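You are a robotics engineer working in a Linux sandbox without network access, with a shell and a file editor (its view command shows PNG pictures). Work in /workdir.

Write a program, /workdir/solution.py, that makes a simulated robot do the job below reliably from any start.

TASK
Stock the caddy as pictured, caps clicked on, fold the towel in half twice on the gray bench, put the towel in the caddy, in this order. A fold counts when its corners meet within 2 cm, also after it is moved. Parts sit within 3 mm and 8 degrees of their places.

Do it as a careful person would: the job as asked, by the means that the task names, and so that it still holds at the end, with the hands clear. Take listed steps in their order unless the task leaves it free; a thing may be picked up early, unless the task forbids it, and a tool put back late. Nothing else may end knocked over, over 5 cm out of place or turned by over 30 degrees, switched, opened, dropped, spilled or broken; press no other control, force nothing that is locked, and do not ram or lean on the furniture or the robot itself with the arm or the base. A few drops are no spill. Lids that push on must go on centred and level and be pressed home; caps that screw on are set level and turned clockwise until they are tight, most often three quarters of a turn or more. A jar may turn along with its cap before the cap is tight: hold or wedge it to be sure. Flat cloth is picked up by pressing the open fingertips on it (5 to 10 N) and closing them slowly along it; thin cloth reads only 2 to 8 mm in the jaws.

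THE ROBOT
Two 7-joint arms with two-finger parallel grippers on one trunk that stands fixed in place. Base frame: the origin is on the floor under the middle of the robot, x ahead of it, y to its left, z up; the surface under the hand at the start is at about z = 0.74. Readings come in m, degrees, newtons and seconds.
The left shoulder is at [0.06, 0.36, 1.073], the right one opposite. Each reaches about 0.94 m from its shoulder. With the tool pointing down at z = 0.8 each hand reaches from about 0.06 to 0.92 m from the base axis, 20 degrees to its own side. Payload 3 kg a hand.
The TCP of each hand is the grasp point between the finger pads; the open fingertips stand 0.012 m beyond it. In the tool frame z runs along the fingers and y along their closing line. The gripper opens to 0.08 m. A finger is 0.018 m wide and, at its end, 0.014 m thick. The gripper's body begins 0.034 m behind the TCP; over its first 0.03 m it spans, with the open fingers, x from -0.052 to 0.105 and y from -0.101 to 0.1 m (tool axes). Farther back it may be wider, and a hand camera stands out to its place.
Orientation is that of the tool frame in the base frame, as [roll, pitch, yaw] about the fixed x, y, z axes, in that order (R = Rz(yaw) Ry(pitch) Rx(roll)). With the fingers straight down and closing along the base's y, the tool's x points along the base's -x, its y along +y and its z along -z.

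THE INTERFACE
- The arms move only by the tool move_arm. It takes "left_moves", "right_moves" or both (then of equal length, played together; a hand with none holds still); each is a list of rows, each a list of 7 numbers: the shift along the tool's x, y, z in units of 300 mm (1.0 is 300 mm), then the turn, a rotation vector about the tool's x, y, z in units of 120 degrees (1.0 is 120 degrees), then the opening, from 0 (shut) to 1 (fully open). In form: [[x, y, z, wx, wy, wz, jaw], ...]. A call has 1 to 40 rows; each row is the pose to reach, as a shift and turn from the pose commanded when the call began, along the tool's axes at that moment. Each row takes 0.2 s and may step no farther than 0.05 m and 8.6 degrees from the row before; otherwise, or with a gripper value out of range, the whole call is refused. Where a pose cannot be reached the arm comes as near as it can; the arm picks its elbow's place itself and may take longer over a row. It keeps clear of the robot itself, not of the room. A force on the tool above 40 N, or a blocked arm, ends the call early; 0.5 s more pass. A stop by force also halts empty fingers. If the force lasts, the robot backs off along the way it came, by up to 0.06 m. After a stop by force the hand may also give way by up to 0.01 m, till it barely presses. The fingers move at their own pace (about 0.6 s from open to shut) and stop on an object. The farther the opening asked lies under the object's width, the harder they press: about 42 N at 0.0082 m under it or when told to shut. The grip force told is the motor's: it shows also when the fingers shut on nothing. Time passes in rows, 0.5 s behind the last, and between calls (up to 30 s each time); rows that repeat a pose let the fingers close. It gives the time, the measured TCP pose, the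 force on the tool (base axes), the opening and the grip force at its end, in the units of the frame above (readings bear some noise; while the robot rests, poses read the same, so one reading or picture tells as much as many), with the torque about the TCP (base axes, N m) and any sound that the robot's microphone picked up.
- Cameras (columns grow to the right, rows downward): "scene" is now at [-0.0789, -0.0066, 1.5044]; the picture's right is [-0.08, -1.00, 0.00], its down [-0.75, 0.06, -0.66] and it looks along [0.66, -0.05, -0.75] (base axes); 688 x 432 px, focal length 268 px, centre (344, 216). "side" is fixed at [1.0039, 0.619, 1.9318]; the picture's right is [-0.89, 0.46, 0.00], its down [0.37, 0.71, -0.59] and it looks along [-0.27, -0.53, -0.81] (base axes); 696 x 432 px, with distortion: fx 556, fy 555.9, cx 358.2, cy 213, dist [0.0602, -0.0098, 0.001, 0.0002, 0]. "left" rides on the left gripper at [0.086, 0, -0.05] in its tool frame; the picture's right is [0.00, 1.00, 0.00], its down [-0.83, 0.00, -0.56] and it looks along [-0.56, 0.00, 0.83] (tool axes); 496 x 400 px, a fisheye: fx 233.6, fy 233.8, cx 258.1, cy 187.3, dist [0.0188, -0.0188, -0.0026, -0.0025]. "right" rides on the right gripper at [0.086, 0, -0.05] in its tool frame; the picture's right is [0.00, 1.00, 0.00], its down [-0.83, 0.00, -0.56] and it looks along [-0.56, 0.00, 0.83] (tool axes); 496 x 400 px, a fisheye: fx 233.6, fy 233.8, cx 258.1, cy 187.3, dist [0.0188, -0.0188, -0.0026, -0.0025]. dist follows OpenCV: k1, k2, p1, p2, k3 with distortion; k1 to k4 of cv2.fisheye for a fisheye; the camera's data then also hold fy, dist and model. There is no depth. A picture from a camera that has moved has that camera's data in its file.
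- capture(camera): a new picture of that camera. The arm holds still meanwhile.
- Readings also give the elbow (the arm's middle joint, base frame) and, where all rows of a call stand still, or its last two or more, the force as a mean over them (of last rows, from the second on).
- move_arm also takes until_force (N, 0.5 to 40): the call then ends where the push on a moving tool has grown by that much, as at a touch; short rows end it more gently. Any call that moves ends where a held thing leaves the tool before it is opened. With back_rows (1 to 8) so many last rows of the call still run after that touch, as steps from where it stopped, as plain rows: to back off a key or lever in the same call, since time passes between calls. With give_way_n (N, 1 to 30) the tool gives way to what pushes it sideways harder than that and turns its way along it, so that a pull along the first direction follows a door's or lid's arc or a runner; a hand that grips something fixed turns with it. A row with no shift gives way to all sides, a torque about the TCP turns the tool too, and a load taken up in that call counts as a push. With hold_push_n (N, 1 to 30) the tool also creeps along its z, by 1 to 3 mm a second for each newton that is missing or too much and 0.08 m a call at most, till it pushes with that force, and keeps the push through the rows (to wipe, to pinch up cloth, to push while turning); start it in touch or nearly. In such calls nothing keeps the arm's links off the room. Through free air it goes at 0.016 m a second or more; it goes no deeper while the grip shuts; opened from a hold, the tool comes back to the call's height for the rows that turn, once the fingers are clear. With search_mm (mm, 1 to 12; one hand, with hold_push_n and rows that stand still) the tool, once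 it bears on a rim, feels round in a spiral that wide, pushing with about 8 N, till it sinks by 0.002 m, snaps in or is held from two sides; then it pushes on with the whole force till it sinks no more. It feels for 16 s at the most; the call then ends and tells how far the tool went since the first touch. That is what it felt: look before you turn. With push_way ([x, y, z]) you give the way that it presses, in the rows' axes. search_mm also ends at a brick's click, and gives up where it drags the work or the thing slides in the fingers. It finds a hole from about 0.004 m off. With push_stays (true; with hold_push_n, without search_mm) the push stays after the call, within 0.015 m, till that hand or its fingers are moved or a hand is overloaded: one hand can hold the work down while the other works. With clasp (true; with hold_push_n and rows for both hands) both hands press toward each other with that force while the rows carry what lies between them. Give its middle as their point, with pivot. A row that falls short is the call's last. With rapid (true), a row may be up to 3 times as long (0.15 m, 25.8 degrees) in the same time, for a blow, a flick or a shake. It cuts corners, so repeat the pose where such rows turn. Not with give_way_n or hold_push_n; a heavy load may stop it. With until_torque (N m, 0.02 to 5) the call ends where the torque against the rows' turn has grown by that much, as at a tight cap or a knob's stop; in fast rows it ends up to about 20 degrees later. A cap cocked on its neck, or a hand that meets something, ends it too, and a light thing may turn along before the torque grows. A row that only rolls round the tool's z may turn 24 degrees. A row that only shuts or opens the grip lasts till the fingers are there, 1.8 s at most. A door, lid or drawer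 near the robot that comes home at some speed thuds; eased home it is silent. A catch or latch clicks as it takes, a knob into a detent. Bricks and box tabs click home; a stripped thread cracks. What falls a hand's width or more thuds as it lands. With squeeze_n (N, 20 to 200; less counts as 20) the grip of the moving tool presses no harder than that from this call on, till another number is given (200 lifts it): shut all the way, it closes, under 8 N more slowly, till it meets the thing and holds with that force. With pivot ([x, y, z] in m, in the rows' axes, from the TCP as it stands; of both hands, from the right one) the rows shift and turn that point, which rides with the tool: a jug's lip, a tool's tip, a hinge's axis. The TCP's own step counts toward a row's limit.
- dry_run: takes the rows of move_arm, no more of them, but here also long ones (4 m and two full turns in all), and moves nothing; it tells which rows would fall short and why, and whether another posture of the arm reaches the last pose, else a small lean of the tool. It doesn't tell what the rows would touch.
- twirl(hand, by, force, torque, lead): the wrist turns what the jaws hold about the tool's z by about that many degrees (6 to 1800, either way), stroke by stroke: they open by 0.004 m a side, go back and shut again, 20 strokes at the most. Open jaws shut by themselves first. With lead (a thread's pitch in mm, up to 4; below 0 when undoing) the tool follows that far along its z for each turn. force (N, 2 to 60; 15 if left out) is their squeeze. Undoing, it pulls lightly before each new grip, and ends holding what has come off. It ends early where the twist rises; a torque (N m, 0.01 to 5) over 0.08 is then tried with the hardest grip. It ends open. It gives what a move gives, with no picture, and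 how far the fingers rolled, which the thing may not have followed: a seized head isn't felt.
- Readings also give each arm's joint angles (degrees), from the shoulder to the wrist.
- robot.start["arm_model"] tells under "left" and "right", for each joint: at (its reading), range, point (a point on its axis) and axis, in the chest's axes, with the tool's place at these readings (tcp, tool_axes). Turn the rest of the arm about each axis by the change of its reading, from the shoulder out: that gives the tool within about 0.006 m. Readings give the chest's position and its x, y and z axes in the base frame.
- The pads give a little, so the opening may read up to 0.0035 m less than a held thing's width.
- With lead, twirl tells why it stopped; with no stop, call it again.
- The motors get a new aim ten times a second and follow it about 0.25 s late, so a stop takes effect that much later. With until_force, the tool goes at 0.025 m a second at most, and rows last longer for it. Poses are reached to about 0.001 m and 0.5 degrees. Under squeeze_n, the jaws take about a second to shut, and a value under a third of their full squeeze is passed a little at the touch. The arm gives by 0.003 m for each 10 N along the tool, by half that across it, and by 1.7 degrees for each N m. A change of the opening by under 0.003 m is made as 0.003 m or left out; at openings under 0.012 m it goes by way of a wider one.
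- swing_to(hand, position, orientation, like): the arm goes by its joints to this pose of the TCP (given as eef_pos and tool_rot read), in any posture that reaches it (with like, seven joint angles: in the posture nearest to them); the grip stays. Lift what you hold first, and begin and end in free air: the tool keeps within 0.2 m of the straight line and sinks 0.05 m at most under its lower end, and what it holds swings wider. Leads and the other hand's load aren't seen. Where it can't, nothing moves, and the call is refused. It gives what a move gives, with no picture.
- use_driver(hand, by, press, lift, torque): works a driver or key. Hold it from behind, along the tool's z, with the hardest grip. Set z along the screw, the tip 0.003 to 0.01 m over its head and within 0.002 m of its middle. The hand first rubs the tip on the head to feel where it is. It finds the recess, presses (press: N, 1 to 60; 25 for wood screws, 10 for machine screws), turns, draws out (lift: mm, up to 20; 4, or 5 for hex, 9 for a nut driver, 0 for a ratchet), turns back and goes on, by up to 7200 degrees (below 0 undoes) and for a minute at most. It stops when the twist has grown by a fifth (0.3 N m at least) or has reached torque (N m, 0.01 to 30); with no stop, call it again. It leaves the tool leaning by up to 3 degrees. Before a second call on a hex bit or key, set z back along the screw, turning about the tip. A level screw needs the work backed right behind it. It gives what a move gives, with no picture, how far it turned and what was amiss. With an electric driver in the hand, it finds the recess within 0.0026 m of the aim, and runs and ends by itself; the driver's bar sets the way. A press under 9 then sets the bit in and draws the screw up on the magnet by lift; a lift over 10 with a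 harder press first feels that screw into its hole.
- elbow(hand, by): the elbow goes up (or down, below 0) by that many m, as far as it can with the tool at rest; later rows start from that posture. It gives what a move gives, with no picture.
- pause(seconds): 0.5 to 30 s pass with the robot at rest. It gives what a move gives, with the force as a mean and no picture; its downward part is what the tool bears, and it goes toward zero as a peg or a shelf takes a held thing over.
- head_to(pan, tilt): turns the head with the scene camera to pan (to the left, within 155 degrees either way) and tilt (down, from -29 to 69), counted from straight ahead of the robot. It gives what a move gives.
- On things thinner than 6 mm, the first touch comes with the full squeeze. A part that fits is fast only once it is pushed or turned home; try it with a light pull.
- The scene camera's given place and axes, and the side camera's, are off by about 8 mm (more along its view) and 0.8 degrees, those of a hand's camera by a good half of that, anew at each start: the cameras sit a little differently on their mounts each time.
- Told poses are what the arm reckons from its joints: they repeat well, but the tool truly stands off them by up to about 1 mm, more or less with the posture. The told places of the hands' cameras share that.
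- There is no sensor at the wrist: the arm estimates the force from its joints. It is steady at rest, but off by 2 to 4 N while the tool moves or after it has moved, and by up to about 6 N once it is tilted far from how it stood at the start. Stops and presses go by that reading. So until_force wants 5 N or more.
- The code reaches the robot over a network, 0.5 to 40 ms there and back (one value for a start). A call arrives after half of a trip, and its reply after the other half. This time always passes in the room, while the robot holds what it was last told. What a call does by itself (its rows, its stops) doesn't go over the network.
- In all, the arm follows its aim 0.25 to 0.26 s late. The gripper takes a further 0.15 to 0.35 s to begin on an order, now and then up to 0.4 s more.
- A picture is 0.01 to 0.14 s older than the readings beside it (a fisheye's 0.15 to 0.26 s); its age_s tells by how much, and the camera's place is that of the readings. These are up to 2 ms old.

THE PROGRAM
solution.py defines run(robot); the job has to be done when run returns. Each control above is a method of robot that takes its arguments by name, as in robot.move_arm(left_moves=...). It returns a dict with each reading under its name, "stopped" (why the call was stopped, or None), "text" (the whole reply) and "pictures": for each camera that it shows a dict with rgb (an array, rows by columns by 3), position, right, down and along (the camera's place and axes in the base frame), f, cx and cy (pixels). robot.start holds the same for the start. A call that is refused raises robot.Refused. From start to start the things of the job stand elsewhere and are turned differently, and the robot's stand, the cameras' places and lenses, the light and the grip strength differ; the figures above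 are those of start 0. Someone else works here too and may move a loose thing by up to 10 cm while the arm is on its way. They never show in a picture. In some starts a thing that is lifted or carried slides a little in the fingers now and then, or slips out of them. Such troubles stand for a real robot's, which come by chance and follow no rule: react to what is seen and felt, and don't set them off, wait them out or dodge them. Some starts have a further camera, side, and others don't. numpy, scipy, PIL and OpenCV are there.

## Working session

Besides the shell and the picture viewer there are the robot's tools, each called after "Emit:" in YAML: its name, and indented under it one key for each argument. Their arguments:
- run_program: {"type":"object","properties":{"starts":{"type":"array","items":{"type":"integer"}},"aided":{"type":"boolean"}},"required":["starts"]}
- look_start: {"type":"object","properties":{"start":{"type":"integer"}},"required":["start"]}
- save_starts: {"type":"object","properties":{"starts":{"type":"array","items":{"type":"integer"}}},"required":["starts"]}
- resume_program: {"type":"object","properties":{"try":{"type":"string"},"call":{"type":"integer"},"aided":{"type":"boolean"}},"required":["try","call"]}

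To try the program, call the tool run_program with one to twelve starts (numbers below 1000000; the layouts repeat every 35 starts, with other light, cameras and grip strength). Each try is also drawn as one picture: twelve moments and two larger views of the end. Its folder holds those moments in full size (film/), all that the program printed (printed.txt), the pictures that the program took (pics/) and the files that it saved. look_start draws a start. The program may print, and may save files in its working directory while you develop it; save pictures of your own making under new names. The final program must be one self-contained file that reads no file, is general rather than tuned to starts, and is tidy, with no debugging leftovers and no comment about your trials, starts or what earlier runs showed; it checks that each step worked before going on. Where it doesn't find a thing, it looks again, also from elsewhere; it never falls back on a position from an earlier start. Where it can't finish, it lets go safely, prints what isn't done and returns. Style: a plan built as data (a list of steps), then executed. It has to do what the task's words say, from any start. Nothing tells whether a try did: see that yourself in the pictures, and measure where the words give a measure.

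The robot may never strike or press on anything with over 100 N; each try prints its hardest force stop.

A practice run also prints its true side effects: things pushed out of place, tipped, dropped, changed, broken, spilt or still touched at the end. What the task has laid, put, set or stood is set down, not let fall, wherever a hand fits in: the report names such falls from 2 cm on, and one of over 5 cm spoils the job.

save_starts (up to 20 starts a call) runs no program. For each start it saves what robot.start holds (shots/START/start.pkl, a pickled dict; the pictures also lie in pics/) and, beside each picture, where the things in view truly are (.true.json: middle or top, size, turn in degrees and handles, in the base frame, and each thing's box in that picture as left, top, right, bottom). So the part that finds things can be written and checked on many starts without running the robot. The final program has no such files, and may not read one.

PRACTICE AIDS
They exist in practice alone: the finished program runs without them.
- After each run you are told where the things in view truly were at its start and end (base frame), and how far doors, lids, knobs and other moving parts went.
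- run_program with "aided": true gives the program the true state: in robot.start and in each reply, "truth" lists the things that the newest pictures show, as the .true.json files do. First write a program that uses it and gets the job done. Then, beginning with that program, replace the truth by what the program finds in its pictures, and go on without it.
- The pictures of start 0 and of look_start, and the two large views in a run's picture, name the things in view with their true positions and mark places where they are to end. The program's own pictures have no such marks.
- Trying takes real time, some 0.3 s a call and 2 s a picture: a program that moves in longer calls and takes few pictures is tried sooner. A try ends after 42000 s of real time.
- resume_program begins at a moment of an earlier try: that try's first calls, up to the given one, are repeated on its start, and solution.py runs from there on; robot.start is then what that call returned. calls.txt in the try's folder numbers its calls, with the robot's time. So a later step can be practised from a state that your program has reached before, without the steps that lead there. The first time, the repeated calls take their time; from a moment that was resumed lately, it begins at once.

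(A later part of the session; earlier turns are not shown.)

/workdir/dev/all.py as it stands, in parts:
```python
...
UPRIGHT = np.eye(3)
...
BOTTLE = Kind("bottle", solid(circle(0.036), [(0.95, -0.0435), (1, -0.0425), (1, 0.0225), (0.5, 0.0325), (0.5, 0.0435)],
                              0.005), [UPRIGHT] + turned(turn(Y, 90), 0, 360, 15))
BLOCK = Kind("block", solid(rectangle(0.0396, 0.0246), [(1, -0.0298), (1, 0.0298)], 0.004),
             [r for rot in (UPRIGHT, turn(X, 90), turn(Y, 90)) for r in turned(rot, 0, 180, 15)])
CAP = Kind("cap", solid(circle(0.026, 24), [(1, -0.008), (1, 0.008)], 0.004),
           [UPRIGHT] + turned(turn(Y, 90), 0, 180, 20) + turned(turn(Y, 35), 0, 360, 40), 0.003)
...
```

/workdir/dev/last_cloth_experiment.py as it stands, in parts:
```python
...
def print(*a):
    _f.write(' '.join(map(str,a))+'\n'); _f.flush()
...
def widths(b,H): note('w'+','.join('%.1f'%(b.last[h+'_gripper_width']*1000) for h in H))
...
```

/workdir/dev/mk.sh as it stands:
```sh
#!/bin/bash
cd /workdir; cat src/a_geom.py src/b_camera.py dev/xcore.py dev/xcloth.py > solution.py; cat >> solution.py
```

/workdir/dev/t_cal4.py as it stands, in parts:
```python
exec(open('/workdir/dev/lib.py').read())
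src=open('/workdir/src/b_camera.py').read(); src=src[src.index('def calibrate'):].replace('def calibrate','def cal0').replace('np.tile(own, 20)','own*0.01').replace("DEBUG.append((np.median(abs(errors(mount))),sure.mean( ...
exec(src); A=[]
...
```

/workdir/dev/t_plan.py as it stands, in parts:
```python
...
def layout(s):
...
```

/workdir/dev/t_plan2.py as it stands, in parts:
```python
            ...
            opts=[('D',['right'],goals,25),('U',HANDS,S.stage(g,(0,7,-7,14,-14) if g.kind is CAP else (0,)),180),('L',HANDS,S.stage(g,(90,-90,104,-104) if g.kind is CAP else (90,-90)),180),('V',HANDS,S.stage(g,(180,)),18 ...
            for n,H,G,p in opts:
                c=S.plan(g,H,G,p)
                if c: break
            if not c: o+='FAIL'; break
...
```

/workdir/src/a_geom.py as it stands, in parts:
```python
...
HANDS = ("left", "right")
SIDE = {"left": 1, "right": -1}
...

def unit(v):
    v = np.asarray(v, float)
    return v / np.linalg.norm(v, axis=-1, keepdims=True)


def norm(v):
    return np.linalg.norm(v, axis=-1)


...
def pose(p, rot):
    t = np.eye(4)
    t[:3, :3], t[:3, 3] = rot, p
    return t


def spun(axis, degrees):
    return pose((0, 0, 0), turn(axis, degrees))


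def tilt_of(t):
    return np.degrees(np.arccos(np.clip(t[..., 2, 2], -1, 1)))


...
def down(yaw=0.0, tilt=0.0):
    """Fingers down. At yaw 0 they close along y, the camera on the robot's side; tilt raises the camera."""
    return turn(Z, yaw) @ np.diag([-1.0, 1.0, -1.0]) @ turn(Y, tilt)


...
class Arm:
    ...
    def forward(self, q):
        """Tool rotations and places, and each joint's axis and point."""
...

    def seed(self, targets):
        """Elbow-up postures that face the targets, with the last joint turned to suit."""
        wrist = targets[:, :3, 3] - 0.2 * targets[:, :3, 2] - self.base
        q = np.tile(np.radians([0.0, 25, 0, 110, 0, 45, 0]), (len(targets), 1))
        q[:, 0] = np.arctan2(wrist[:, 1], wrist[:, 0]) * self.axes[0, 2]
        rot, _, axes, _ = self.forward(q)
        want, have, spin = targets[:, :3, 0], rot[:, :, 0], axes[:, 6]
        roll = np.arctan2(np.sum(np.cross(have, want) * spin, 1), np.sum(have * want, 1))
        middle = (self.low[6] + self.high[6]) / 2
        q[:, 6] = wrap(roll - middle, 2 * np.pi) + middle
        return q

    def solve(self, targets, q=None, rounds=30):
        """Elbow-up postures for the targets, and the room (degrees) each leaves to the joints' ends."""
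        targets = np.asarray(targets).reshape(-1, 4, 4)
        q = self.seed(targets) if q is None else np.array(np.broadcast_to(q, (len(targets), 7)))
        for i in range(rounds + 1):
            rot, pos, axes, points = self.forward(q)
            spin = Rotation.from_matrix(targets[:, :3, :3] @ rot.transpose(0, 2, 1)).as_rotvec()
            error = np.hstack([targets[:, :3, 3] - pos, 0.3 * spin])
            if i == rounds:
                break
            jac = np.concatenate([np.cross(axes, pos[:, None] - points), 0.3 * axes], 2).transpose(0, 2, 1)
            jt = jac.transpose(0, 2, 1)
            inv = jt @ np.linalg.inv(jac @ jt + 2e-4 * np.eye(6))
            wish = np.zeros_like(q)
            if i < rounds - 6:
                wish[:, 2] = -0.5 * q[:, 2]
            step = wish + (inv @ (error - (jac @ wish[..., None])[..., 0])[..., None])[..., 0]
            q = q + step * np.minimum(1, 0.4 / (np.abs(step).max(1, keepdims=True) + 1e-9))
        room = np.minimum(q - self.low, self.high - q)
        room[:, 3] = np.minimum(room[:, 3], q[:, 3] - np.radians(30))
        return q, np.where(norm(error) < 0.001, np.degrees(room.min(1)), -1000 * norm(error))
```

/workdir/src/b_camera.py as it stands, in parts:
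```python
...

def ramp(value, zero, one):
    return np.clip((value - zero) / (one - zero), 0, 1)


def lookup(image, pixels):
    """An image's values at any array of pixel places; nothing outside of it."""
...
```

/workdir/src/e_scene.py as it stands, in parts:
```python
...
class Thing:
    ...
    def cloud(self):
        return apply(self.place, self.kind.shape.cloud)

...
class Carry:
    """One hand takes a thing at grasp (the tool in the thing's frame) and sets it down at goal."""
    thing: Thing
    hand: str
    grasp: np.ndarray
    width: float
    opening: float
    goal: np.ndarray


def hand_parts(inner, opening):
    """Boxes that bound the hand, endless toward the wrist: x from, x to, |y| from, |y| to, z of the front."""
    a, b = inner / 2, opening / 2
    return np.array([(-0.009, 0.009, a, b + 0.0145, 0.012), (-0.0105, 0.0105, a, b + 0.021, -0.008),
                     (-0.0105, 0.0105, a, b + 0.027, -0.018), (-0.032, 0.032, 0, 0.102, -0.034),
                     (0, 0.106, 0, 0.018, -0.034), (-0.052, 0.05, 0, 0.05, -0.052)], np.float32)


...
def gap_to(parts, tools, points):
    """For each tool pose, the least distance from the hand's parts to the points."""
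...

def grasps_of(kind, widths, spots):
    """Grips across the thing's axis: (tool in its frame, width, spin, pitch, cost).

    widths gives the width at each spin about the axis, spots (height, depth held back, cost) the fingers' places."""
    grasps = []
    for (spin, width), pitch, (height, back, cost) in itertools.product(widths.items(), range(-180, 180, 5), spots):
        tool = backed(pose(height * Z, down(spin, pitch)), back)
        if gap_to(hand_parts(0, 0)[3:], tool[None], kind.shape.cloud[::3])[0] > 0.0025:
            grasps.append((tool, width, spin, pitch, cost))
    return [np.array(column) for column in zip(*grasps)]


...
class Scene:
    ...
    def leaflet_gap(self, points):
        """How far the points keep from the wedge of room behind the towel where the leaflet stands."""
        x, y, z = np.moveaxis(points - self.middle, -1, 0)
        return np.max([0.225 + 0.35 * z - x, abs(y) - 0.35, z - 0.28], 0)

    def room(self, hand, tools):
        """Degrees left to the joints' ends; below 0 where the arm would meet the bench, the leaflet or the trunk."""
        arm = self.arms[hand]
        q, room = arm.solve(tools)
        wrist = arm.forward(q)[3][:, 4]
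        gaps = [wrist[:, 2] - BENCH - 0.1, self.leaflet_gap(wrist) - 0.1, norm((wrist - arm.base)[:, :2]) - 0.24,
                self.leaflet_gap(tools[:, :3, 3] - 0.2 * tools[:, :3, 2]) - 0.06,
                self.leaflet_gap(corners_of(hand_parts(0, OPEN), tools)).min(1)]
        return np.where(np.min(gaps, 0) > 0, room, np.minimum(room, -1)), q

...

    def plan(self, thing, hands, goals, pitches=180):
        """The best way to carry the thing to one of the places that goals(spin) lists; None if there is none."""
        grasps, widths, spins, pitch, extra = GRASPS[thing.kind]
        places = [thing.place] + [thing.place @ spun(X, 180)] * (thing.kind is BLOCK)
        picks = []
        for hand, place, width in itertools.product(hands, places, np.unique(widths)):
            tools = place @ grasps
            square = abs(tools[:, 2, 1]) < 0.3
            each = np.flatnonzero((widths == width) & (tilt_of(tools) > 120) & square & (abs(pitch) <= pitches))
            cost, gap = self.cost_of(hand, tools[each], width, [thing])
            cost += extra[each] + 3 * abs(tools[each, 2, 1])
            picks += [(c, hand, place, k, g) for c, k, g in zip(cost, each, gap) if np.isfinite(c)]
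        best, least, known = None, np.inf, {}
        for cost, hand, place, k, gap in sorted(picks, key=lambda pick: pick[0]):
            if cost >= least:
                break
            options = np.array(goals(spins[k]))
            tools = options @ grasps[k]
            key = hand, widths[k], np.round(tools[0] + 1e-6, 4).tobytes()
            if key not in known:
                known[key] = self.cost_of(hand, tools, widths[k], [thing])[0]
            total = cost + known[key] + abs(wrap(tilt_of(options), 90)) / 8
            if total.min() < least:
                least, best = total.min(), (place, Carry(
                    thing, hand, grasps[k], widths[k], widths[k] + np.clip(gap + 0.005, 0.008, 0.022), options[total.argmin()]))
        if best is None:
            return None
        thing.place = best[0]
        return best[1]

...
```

```bash
cd /workdir && cat runs/041_start33/log.txt | cut -c1-260
```

```text
90 yellow 0.92 [-0.9, 0.0, 0.5] 0.2 [ -31.  -50.   55.  174.   52.   54. -115.] [-0.089, -0.1919, 1.311] None
90 yellow 0.8 [0.5, -0.8, 0.2] 0.3 [ -71.  -24.  105.  169.   79.   24. -133.] [0.088, -0.1919, 1.3519] None
90 yellow 0.92 [0.0, 0.4, 0.7] 0.2 [ -34.  -54.   59.  173.   55.   57. -117.] [-0.0922, -0.1739, 1.2939] None
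90 green 0.92 [-0.6, 0.2, -0.8] 0.5 [ -46.  -54.   59.  174.   56.   58. -130.] [-0.05, -0.144, 1.291] None
90 green 0.8 [-0.2, -1.1, -0.2] 0.2 [ -78.  -36.  102.  169.   86.   35. -148.] [0.0959, -0.1479, 1.3179] None
90 green 0.92 [0.8, 0.7, -0.3] 0.2 [ -48.  -59.   62.  173.   59.   62. -132.] [-0.052, -0.125, 1.2699] None
90 blue 0.92 [-1.1, 0.0, 0.7] 0.2 [ -72.  -46.   59.  170.   51.   52. -151.] [0.0669, -0.1511, 1.3238] None
90 blue 0.8 [-0.5, -0.6, -0.1] 0.5 [-122.  -16.  114.  167.   65.   16. -161.] [0.1881, -0.297, 1.367] None
90 blue 0.92 [0.6, 0.9, -0.4] 0.1 [ -72.  -45.   58.  169.   51.   52. -150.] [0.067, -0.154, 1.3262] None
-90 yellow 0.92 [0.6, -0.1, 0.1] 0.5 [-46. -75.  72. 171.  70.  78.  53.] [-0.0919, -0.092, 1.1812] None
-90 yellow 0.8 [-0.5, 0.0, -0.1] 0.3 [-57. -67. 103. 168.  98.  65.  45.] [-0.0339, -0.0661, 1.179] None
-90 yellow 0.92 [0.7, 0.4, -0.3] 0.5 [-45. -75.  72. 171.  70.  77.  54.] [-0.0931, -0.0931, 1.1819] None
-90 green 0.92 [0.4, -0.3, 0.2] 0.6 [-56. -71.  70. 172.  68.  74.  42.] [-0.039, -0.0772, 1.2021] None
-90 green 0.8 [-0.8, -0.3, -0.7] 0.4 [-70. -62. 103. 169.  96.  60.  33.] [0.037, -0.0628, 1.208] None
-90 green 0.92 [-0.3, -0.3, 0.1] 0.3 [-55. -71.  70. 172.  67.  73.  43.] [-0.0431, -0.0791, 1.204] None
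-90 blue 0.92 [0.1, 0.0, 0.2] 0.5 [-82. -59.  69. 168.  63.  65.  21.] [0.1011, -0.095, 1.2588] None
-90 blue 0.8 [-0.5, 0.5, -0.1] 0.1 [-103.  -49.  103.  164.   89.   47.    8.] [0.193, -0.1341, 1.2671] None
-90 blue 0.92 [1.1, 0.0, 0.0] 0.2 [-81. -58.  69. 168.  63.  63.  22.] [0.0971, -0.0979, 1.264] None
0 yellow 0.92 [0.1, 0.0, 0.4] 0.3 [-39. -60.  64. 172.  61.  64. -31.] [-0.0942, -0.1421, 1.261] None
0 yellow 0.8 [0.0, -0.5, -0.2] 0.3 [-64. -42. 102. 168.  88.  41. -46.] [0.0349, -0.1229, 1.2961] None
0 yellow 0.92 [-0.6, 0.5, 0.1] 0.1 [-38. -59.  63. 172.  60.  62. -30.] [-0.094, -0.1489, 1.2692] None
0 green 0.92 [0.4, 0.3, 0.2] 0.3 [-46. -56.  60. 174.  57.  59. -40.] [-0.0523, -0.1389, 1.2859] None
0 green 0.8 [0.0, -1.2, -0.3] 0.4 [-77. -38. 102. 169.  87.  36. -58.] [0.0932, -0.1409, 1.3131] None
0 green 0.92 [0.2, 0.4, 0.7] 0.3 [-49. -60.  63. 173.  60.  63. -42.] [-0.052, -0.121, 1.2662] None
0 blue 0.92 [-1.5, 0.2, 0.2] 0.4 [-73. -46.  60. 169.  52.  53. -62.] [0.0698, -0.1479, 1.3209] None
0 blue 0.8 [0.5, -1.0, -0.8] 0.5 [-120.  -19.  113.  166.   70.   18.  -74.] [0.1921, -0.281, 1.361] None
0 blue 0.92 [0.0, -0.3, -0.5] 0.3 [-73. -46.  60. 169.  52.  52. -62.] [0.07, -0.149, 1.3221] None
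180 yellow 0.92 [-0.2, -0.2, -0.4] 0.4 [ -32.  -51.   56.  174.   53.   54. -205.] [-0.089, -0.1881, 1.3073] None
180 yellow 0.8 [0.0, 0.4, 0.8] 0.3 [ -95.   -5.  119.  174.   46.    6. -201.] [0.1369, -0.2991, 1.384] None
180 yellow 0.92 [-0.8, 0.3, 0.6] 0.1 [ -33.  -53.   58.  174.   54.   56. -206.] [-0.0912, -0.1799, 1.2999] None
  #37 t71 move_arm right hand out of reach, approached as far as the arm can: row 1 (row 1: joint 4, 7 at its end (1 is at the shoulder); short by 0.01 m and 0.0 degrees)
180 green 0.92 [1.5, 39.6, -0.1] 0.2 [ -36.  -51.   56.  174.   52.   55. -209.] [-0.077, -0.1791, 1.3081] None
  #38 t72 move_arm right hand out of reach, approached as far as the arm can: row 1 (row 1: joint 4, 7 at its end (1 is at the shoulder); short by 0.022 m and 0.0 degrees)
180 green 0.8 [3.3, 36.5, 110.5] 0.3 [ -36.  -47.   56.  174.   52.   51. -209.] [-0.063, -0.1882, 1.3211] None
  #39 t72 move_arm right hand out of reach, approached as far as the arm can: row 1 (row 1: joint 4, 7 at its end (1 is at the shoulder); short by 0.029 m and 1.0 degrees)
180 green 0.92 [5.0, 28.3, -6.4] 0.7 [ -36.  -46.   54.  174.   49.   50. -209.] [-0.057, -0.1929, 1.328] None
  #40 t73 move_arm right hand out of reach, approached as far as the arm can: row 1 (row 1: joint 4, 7 at its end (1 is at the shoulder); short by 0.025 m and 0.0 degrees)
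180 blue 0.92 [6.3, 134.7, -5.2] 0.9 [ -36.  -44.   51.  174.   45.   49. -209.] [-0.049, -0.2013, 1.337] None
  #41 t74 move_arm right hand out of reach, approached as far as the arm can: row 1 (row 1: joint 4, 7 at its end (1 is at the shoulder); short by 0.03 m and 0.0 degrees)
180 blue 0.8 [7.5, 131.6, 110.7] 0.9 [ -36.  -42.   50.  174.   44.   47. -209.] [-0.0409, -0.2078, 1.3441] None
  #42 t74 move_arm right hand out of reach, approached as far as the arm can: row 1 (row 1: joint 4, 7 at its end (1 is at the shoulder); short by 0.022 m and 0.0 degrees)
180 blue 0.92 [8.4, 120.1, -8.3] 1.4 [ -37.  -40.   47.  174.   41.   46. -209.] [-0.0329, -0.2162, 1.3511] None
END calls 43 cpu 0
```

```bash
cd /workdir && python - <<'E'
s=open('src/a_geom.py').read()
a=s.index('    def seed(self'); b=s.index('        rot, _, axes, _ = self.forward(q)')
s=s[:a]+'''    def cramped(self, targets):
        """From 0 to 1: how near the shoulder the wrist has to be, so that the elbow swings inward."""
        return ramp(norm(targets[:, :3, 3] - 0.2 * targets[:, :3, 2] - self.base), 0.37, 0.32)

    def seed(self, targets):
        """Elbow-up postures that face the targets, with the last joint turned to suit."""
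        wrist = targets[:, :3, 3] - 0.2 * targets[:, :3, 2] - self.base
        inward = -SIDE[self.hand]
        swing = np.outer(self.cramped(targets), [-55 * inward, -70, 75 * inward, 55, 65 * inward, 0, 0])
        q = np.radians([0.0, 25, 0, 110, 0, 45, 0] + swing)
        q[:, 0] += np.arctan2(wrist[:, 1], wrist[:, 0]) * self.axes[0, 2]
'''+s[b:]
s=s.replace('''        for i in range(rounds + 1):
            rot, pos''','''        cramped = self.cramped(targets)
        for i in range(rounds + 1):
            rot, pos''')
s=s.replace('''                wish[:, 2] = -0.5 * q[:, 2]
''','''                wish[:, 2] = -0.5 * q[:, 2] * (1 - cramped)
                wish[:, 4] = (-1.3 * SIDE[self.hand] - q[:, 4]) * cramped
''')
s=s.replace('''        room[:, 3] = np.minimum(room[:, 3], q[:, 3] - np.radians(30))''','''        room[:, 3] = np.minimum(2 * room[:, 3], q[:, 3] - np.radians(30))''')
s=s.replace('''def unit(v):''','''def ramp(value, zero, one):
    return np.clip((value - zero) / (one - zero), 0, 1)


def unit(v):''')
open('src/a_geom.py','w').write(s)
s=open('src/b_camera.py').read()
s=s.replace('''def ramp(value, zero, one):
    return np.clip((value - zero) / (one - zero), 0, 1)


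''','')
open('src/b_camera.py','w').write(s)

s=open('src/e_scene.py').read()
s=s.replace("norm((wrist - arm.base)[:, :2]) - 0.24,\n","\n").replace("self.leaflet_gap(wrist) - 0.1, \n","self.leaflet_gap(wrist) - 0.1,\n").replace("the bench, the leaflet or the trunk","the bench or the leaflet")
a=s.index('def grasps_of'); b=s.index('GAZE =')
s=s[:a]+'''def grasps_of(kind, widths, spots, rolls=(0,)):
    """Grips across the thing's axis: the tool in its frame as it holds and as it takes, width, spin, pitch and cost.

    widths gives the width at each spin about the axis; each spot is (height, set back, set aside, cost)."""
    grasps = []
    for pitch, (height, back, aside, cost) in itertools.product(range(-180, 180, 5), spots):
        for spin, width in widths.items():
            tool = pose(height * Z, down(spin, pitch)) @ pose((aside, 0, -back), UPRIGHT)
            if gap_to(hand_parts(0, 0)[3:], tool[None], kind.shape.cloud[::3])[0] > 0.0025:
                grasps += [(tool, tool @ spun(X, roll), width, spin, pitch, cost + (roll != 0)) for roll in rolls]
    return [np.array(column) for column in zip(*grasps)]


ROUND = range(0, 360, 15)
GRASPS = {
    BOTTLE: grasps_of(BOTTLE, dict.fromkeys(ROUND, 0.036), [(0.004, 0, 0, 0), (0.01, 0, 0, 0.1), (0.0165, 0, 0, 0.1)] + [
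        (height, back, 0, 1 + 60 * back) for height in (0.01, -0.004, -0.018, -0.03) for back in (0.002, 0.006, 0.0095)]),
    BLOCK: grasps_of(BLOCK, {0: 0.0246, 90: 0.0396, 180: 0.0246, 270: 0.0396},
                     [(0.012, 0.002, 0, 0), (0.012, 0.007, 0, 0.1), (0.02, 0.003, 0, 0.3), (0.02, 0.007, 0, 0.5)] +
                     [(height, 0.01, 0, 1) for height in (-0.018, 0, 0.018)], (0, -10, 10)),
    CAP: grasps_of(CAP, dict.fromkeys(ROUND, 0.026), [(0, back, 0, 30 * back) for back in (0.002, 0.0045, 0.007)] + [
        (0, back, aside, 1 + 50 * back) for back in (0.005, 0.008, 0.011) for aside in (-0.005, 0, 0.005)], (0, -10, 10))}
'''+s[b:]
s=s.replace('''    grasp: np.ndarray
    width''','''    grasp: np.ndarray
    reach: np.ndarray
    width''').replace('''"""One hand takes a thing at grasp (the tool in the thing's frame) and sets it down at goal."""''','''"""A hand comes to reach, holds the thing at grasp (both in the thing's frame) and sets it down at goal."""''')
s=s.replace("def plan(self, thing, hands, goals, pitches=180):","def plan(self, thing, hands, goals, pitches=180, awkward=False):")
s=s.replace("grasps, widths, spins, pitch, extra = GRASPS","grasps, reaches, widths, spins, pitch, extra = GRASPS")
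s=s.replace('''            tools = place @ grasps
            square = abs(tools[:, 2, 1]) < 0.3
            each = np.flatnonzero((widths == width) & (tilt_of(tools) > 120) & square & (abs(pitch) <= pitches))
''','''            tools = place @ reaches
            each = np.flatnonzero((widths == width) & (abs(pitch) <= pitches) & ((extra >= 1) == awkward)
                                  & (tilt_of(tools) > (145 if awkward else 120)) & (abs(tools[:, 2, 1]) < 0.3))
''')
s=s.replace('''Carry(
                    thing, hand, grasps[k], widths[k], widths[k] + np.clip(gap + 0.005, 0.008, 0.022), options[total.argmin()]))''','''Carry(
                    thing, hand, grasps[k], reaches[k], widths[k], widths[k] + np.clip(gap + 0.005, 0.008, 0.022),
                    options[total.argmin()]))''')
open('src/e_scene.py','w').write(s)
s=open('dev/t_plan2.py').read()
s=s.replace("""            for n,H,G,p in opts:
                c=S.plan(g,H,G,p)
""","""            for aw,(n,H,G,p) in itertools.product((False,True),opts):
                c=S.plan(g,H,G,p,aw); o+='!'*(aw and c is not None)
""")
open('dev/t_plan2.py','w').write(s)
E
python - <<'E'
exec(open('/workdir/dev/t_plan.py').read())
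S=layout(33)
for h in HANDS:
 A=S.arms[h]
 for r in (.24,.27,.30,.33,.36):
  for z in (.80,.92):
    T=pose([A.base[0]+r,A.base[1],z],down(-90*SIDE[h],0)); q,room=A.solve(T); print(h,r,z,np.degrees(q[0]).round(),room.round(1))
E
python dev/t_plan2.py 0 3 8 12 22 31 32 33
```

```text
left 0.24 0.8 [  79.  -10. -102.  175.  -75.   10.  -39.] [-2.]
left 0.24 0.92 [ 51. -89. -73. 176. -73.  90. -43.] [-4.7]
left 0.27 0.8 [  85.  -17. -107.  170.  -75.   17.  -39.] [7.8]
left 0.27 0.92 [ 57. -83. -74. 171. -73.  85. -41.] [5.7]
left 0.3 0.8 [  89.  -24. -109.  165.  -75.   23.  -39.] [17.7]
left 0.3 0.92 [ 63. -78. -76. 166. -73.  82. -40.] [15.9]
left 0.33 0.8 [-73.  16.  58. 162. -58.  16. -48.] [23.2]
left 0.33 0.92 [ 65. -60. -74. 162. -66.  67. -44.] [24.1]
left 0.36 0.8 [ -9.   9.   7. 162.  -7.   9. -85.] [23.8]
left 0.36 0.92 [ 10. -17. -12. 163.  -6.  34. -86.] [22.9]
right 0.24 0.8 [ -79.  -10.  102.  175.   75.   10. -141.] [-2.]
right 0.24 0.92 [ -51.  -89.   73.  176.   73.   90. -138.] [-4.7]
right 0.27 0.8 [ -85.  -17.  107.  170.   75.   17. -141.] [7.8]
right 0.27 0.92 [ -57.  -83.   74.  171.   73.   85. -139.] [5.7]
right 0.3 0.8 [ -89.  -24.  109.  165.   75.   23. -141.] [17.7]
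right 0.3 0.92 [ -63.  -78.   76.  166.   73.   82. -140.] [15.9]
right 0.33 0.8 [  72.   16.  -58.  162.   58.   16. -132.] [23.2]
right 0.33 0.92 [ -65.  -60.   74.  162.   66.   67. -136.] [24.1]
right 0.36 0.8 [  9.   9.  -7. 162.   7.   9. -95.] [23.9]
right 0.36 0.92 [-10. -17.  12. 163.   6.  34. -94.] [22.9]
load 4.518414497375488
0 pol:!Ul(15>90,22)Dr(0>0,22) cle:Dr(5>5,16) fir:!Vl(30>30,15)Ll(20>56,22)Ul(25>51,22)Dr(0>0,22) sec:Dr(0>0,8) red:Dr(0>0,22) blu:Dr(0>0,22) 5s
3 pol:!Ul(25>70,8)Dr(0>0,22) cle:Ll(0>0,22)Ul(40>50,22)Dr(0>0,22) fir:!Dr(20>20,15) sec:Dr(5>5,15) red:Dr(5>5,16) blu:Dr(0>0,22) 3s
8 pol:!Lr(10>10,15)Ul(40>50,22)Dr(10>10,22) cle:Dr(5>5,19) fir:Dr(5>5,8) sec:Dr(5>5,8) red:Dr(5>5,22) blu:Ul(45>45,15)Dr(0>0,22) 4s
12 pol:!Lr(15>15,14)Ur(50>40,22)Dr(0>0,22) cle:Dr(0>0,22) fir:Dr(0>0,22) sec:Dr(0>0,15) red:Ul(45>45,18)Dr(0>0,22) blu:Ur(25>65,22)Dr(0>0,22) 4s
22 pol:Dr(0>0,22) cle:Dr(0>0,22) fir:FAIL sec:Dr(0>0,21) red:Dr(0>0,22) blu:Ul(50>40,17)Dr(0>0,22) 3s
31 pol:Dr(0>0,18) cle:Ll(0>0,22)Ul(50>40,22)Dr(5>5,22) fir:Dr(5>5,15) sec:FAIL red:Dr(0>0,22) blu:Dr(0>0,22) 3s
32 pol:Dr(5>5,22) cle:Ul(10>80,22)Dr(5>5,22) fir:!Dr(24>15,9) sec:!Dr(18>20,13) red:Ul(50>40,22)Dr(0>0,22) blu:Dr(0>0,22) 5s
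33 pol:Ll(5>5,8)Ul(55>35,22)Dr(10>10,22) cle:Dr(10>10,22) fir:Dr(5>5,14) sec:Dr(5>5,11) red:Dr(10>10,17) blu:Dr(0>0,22) 5s
```

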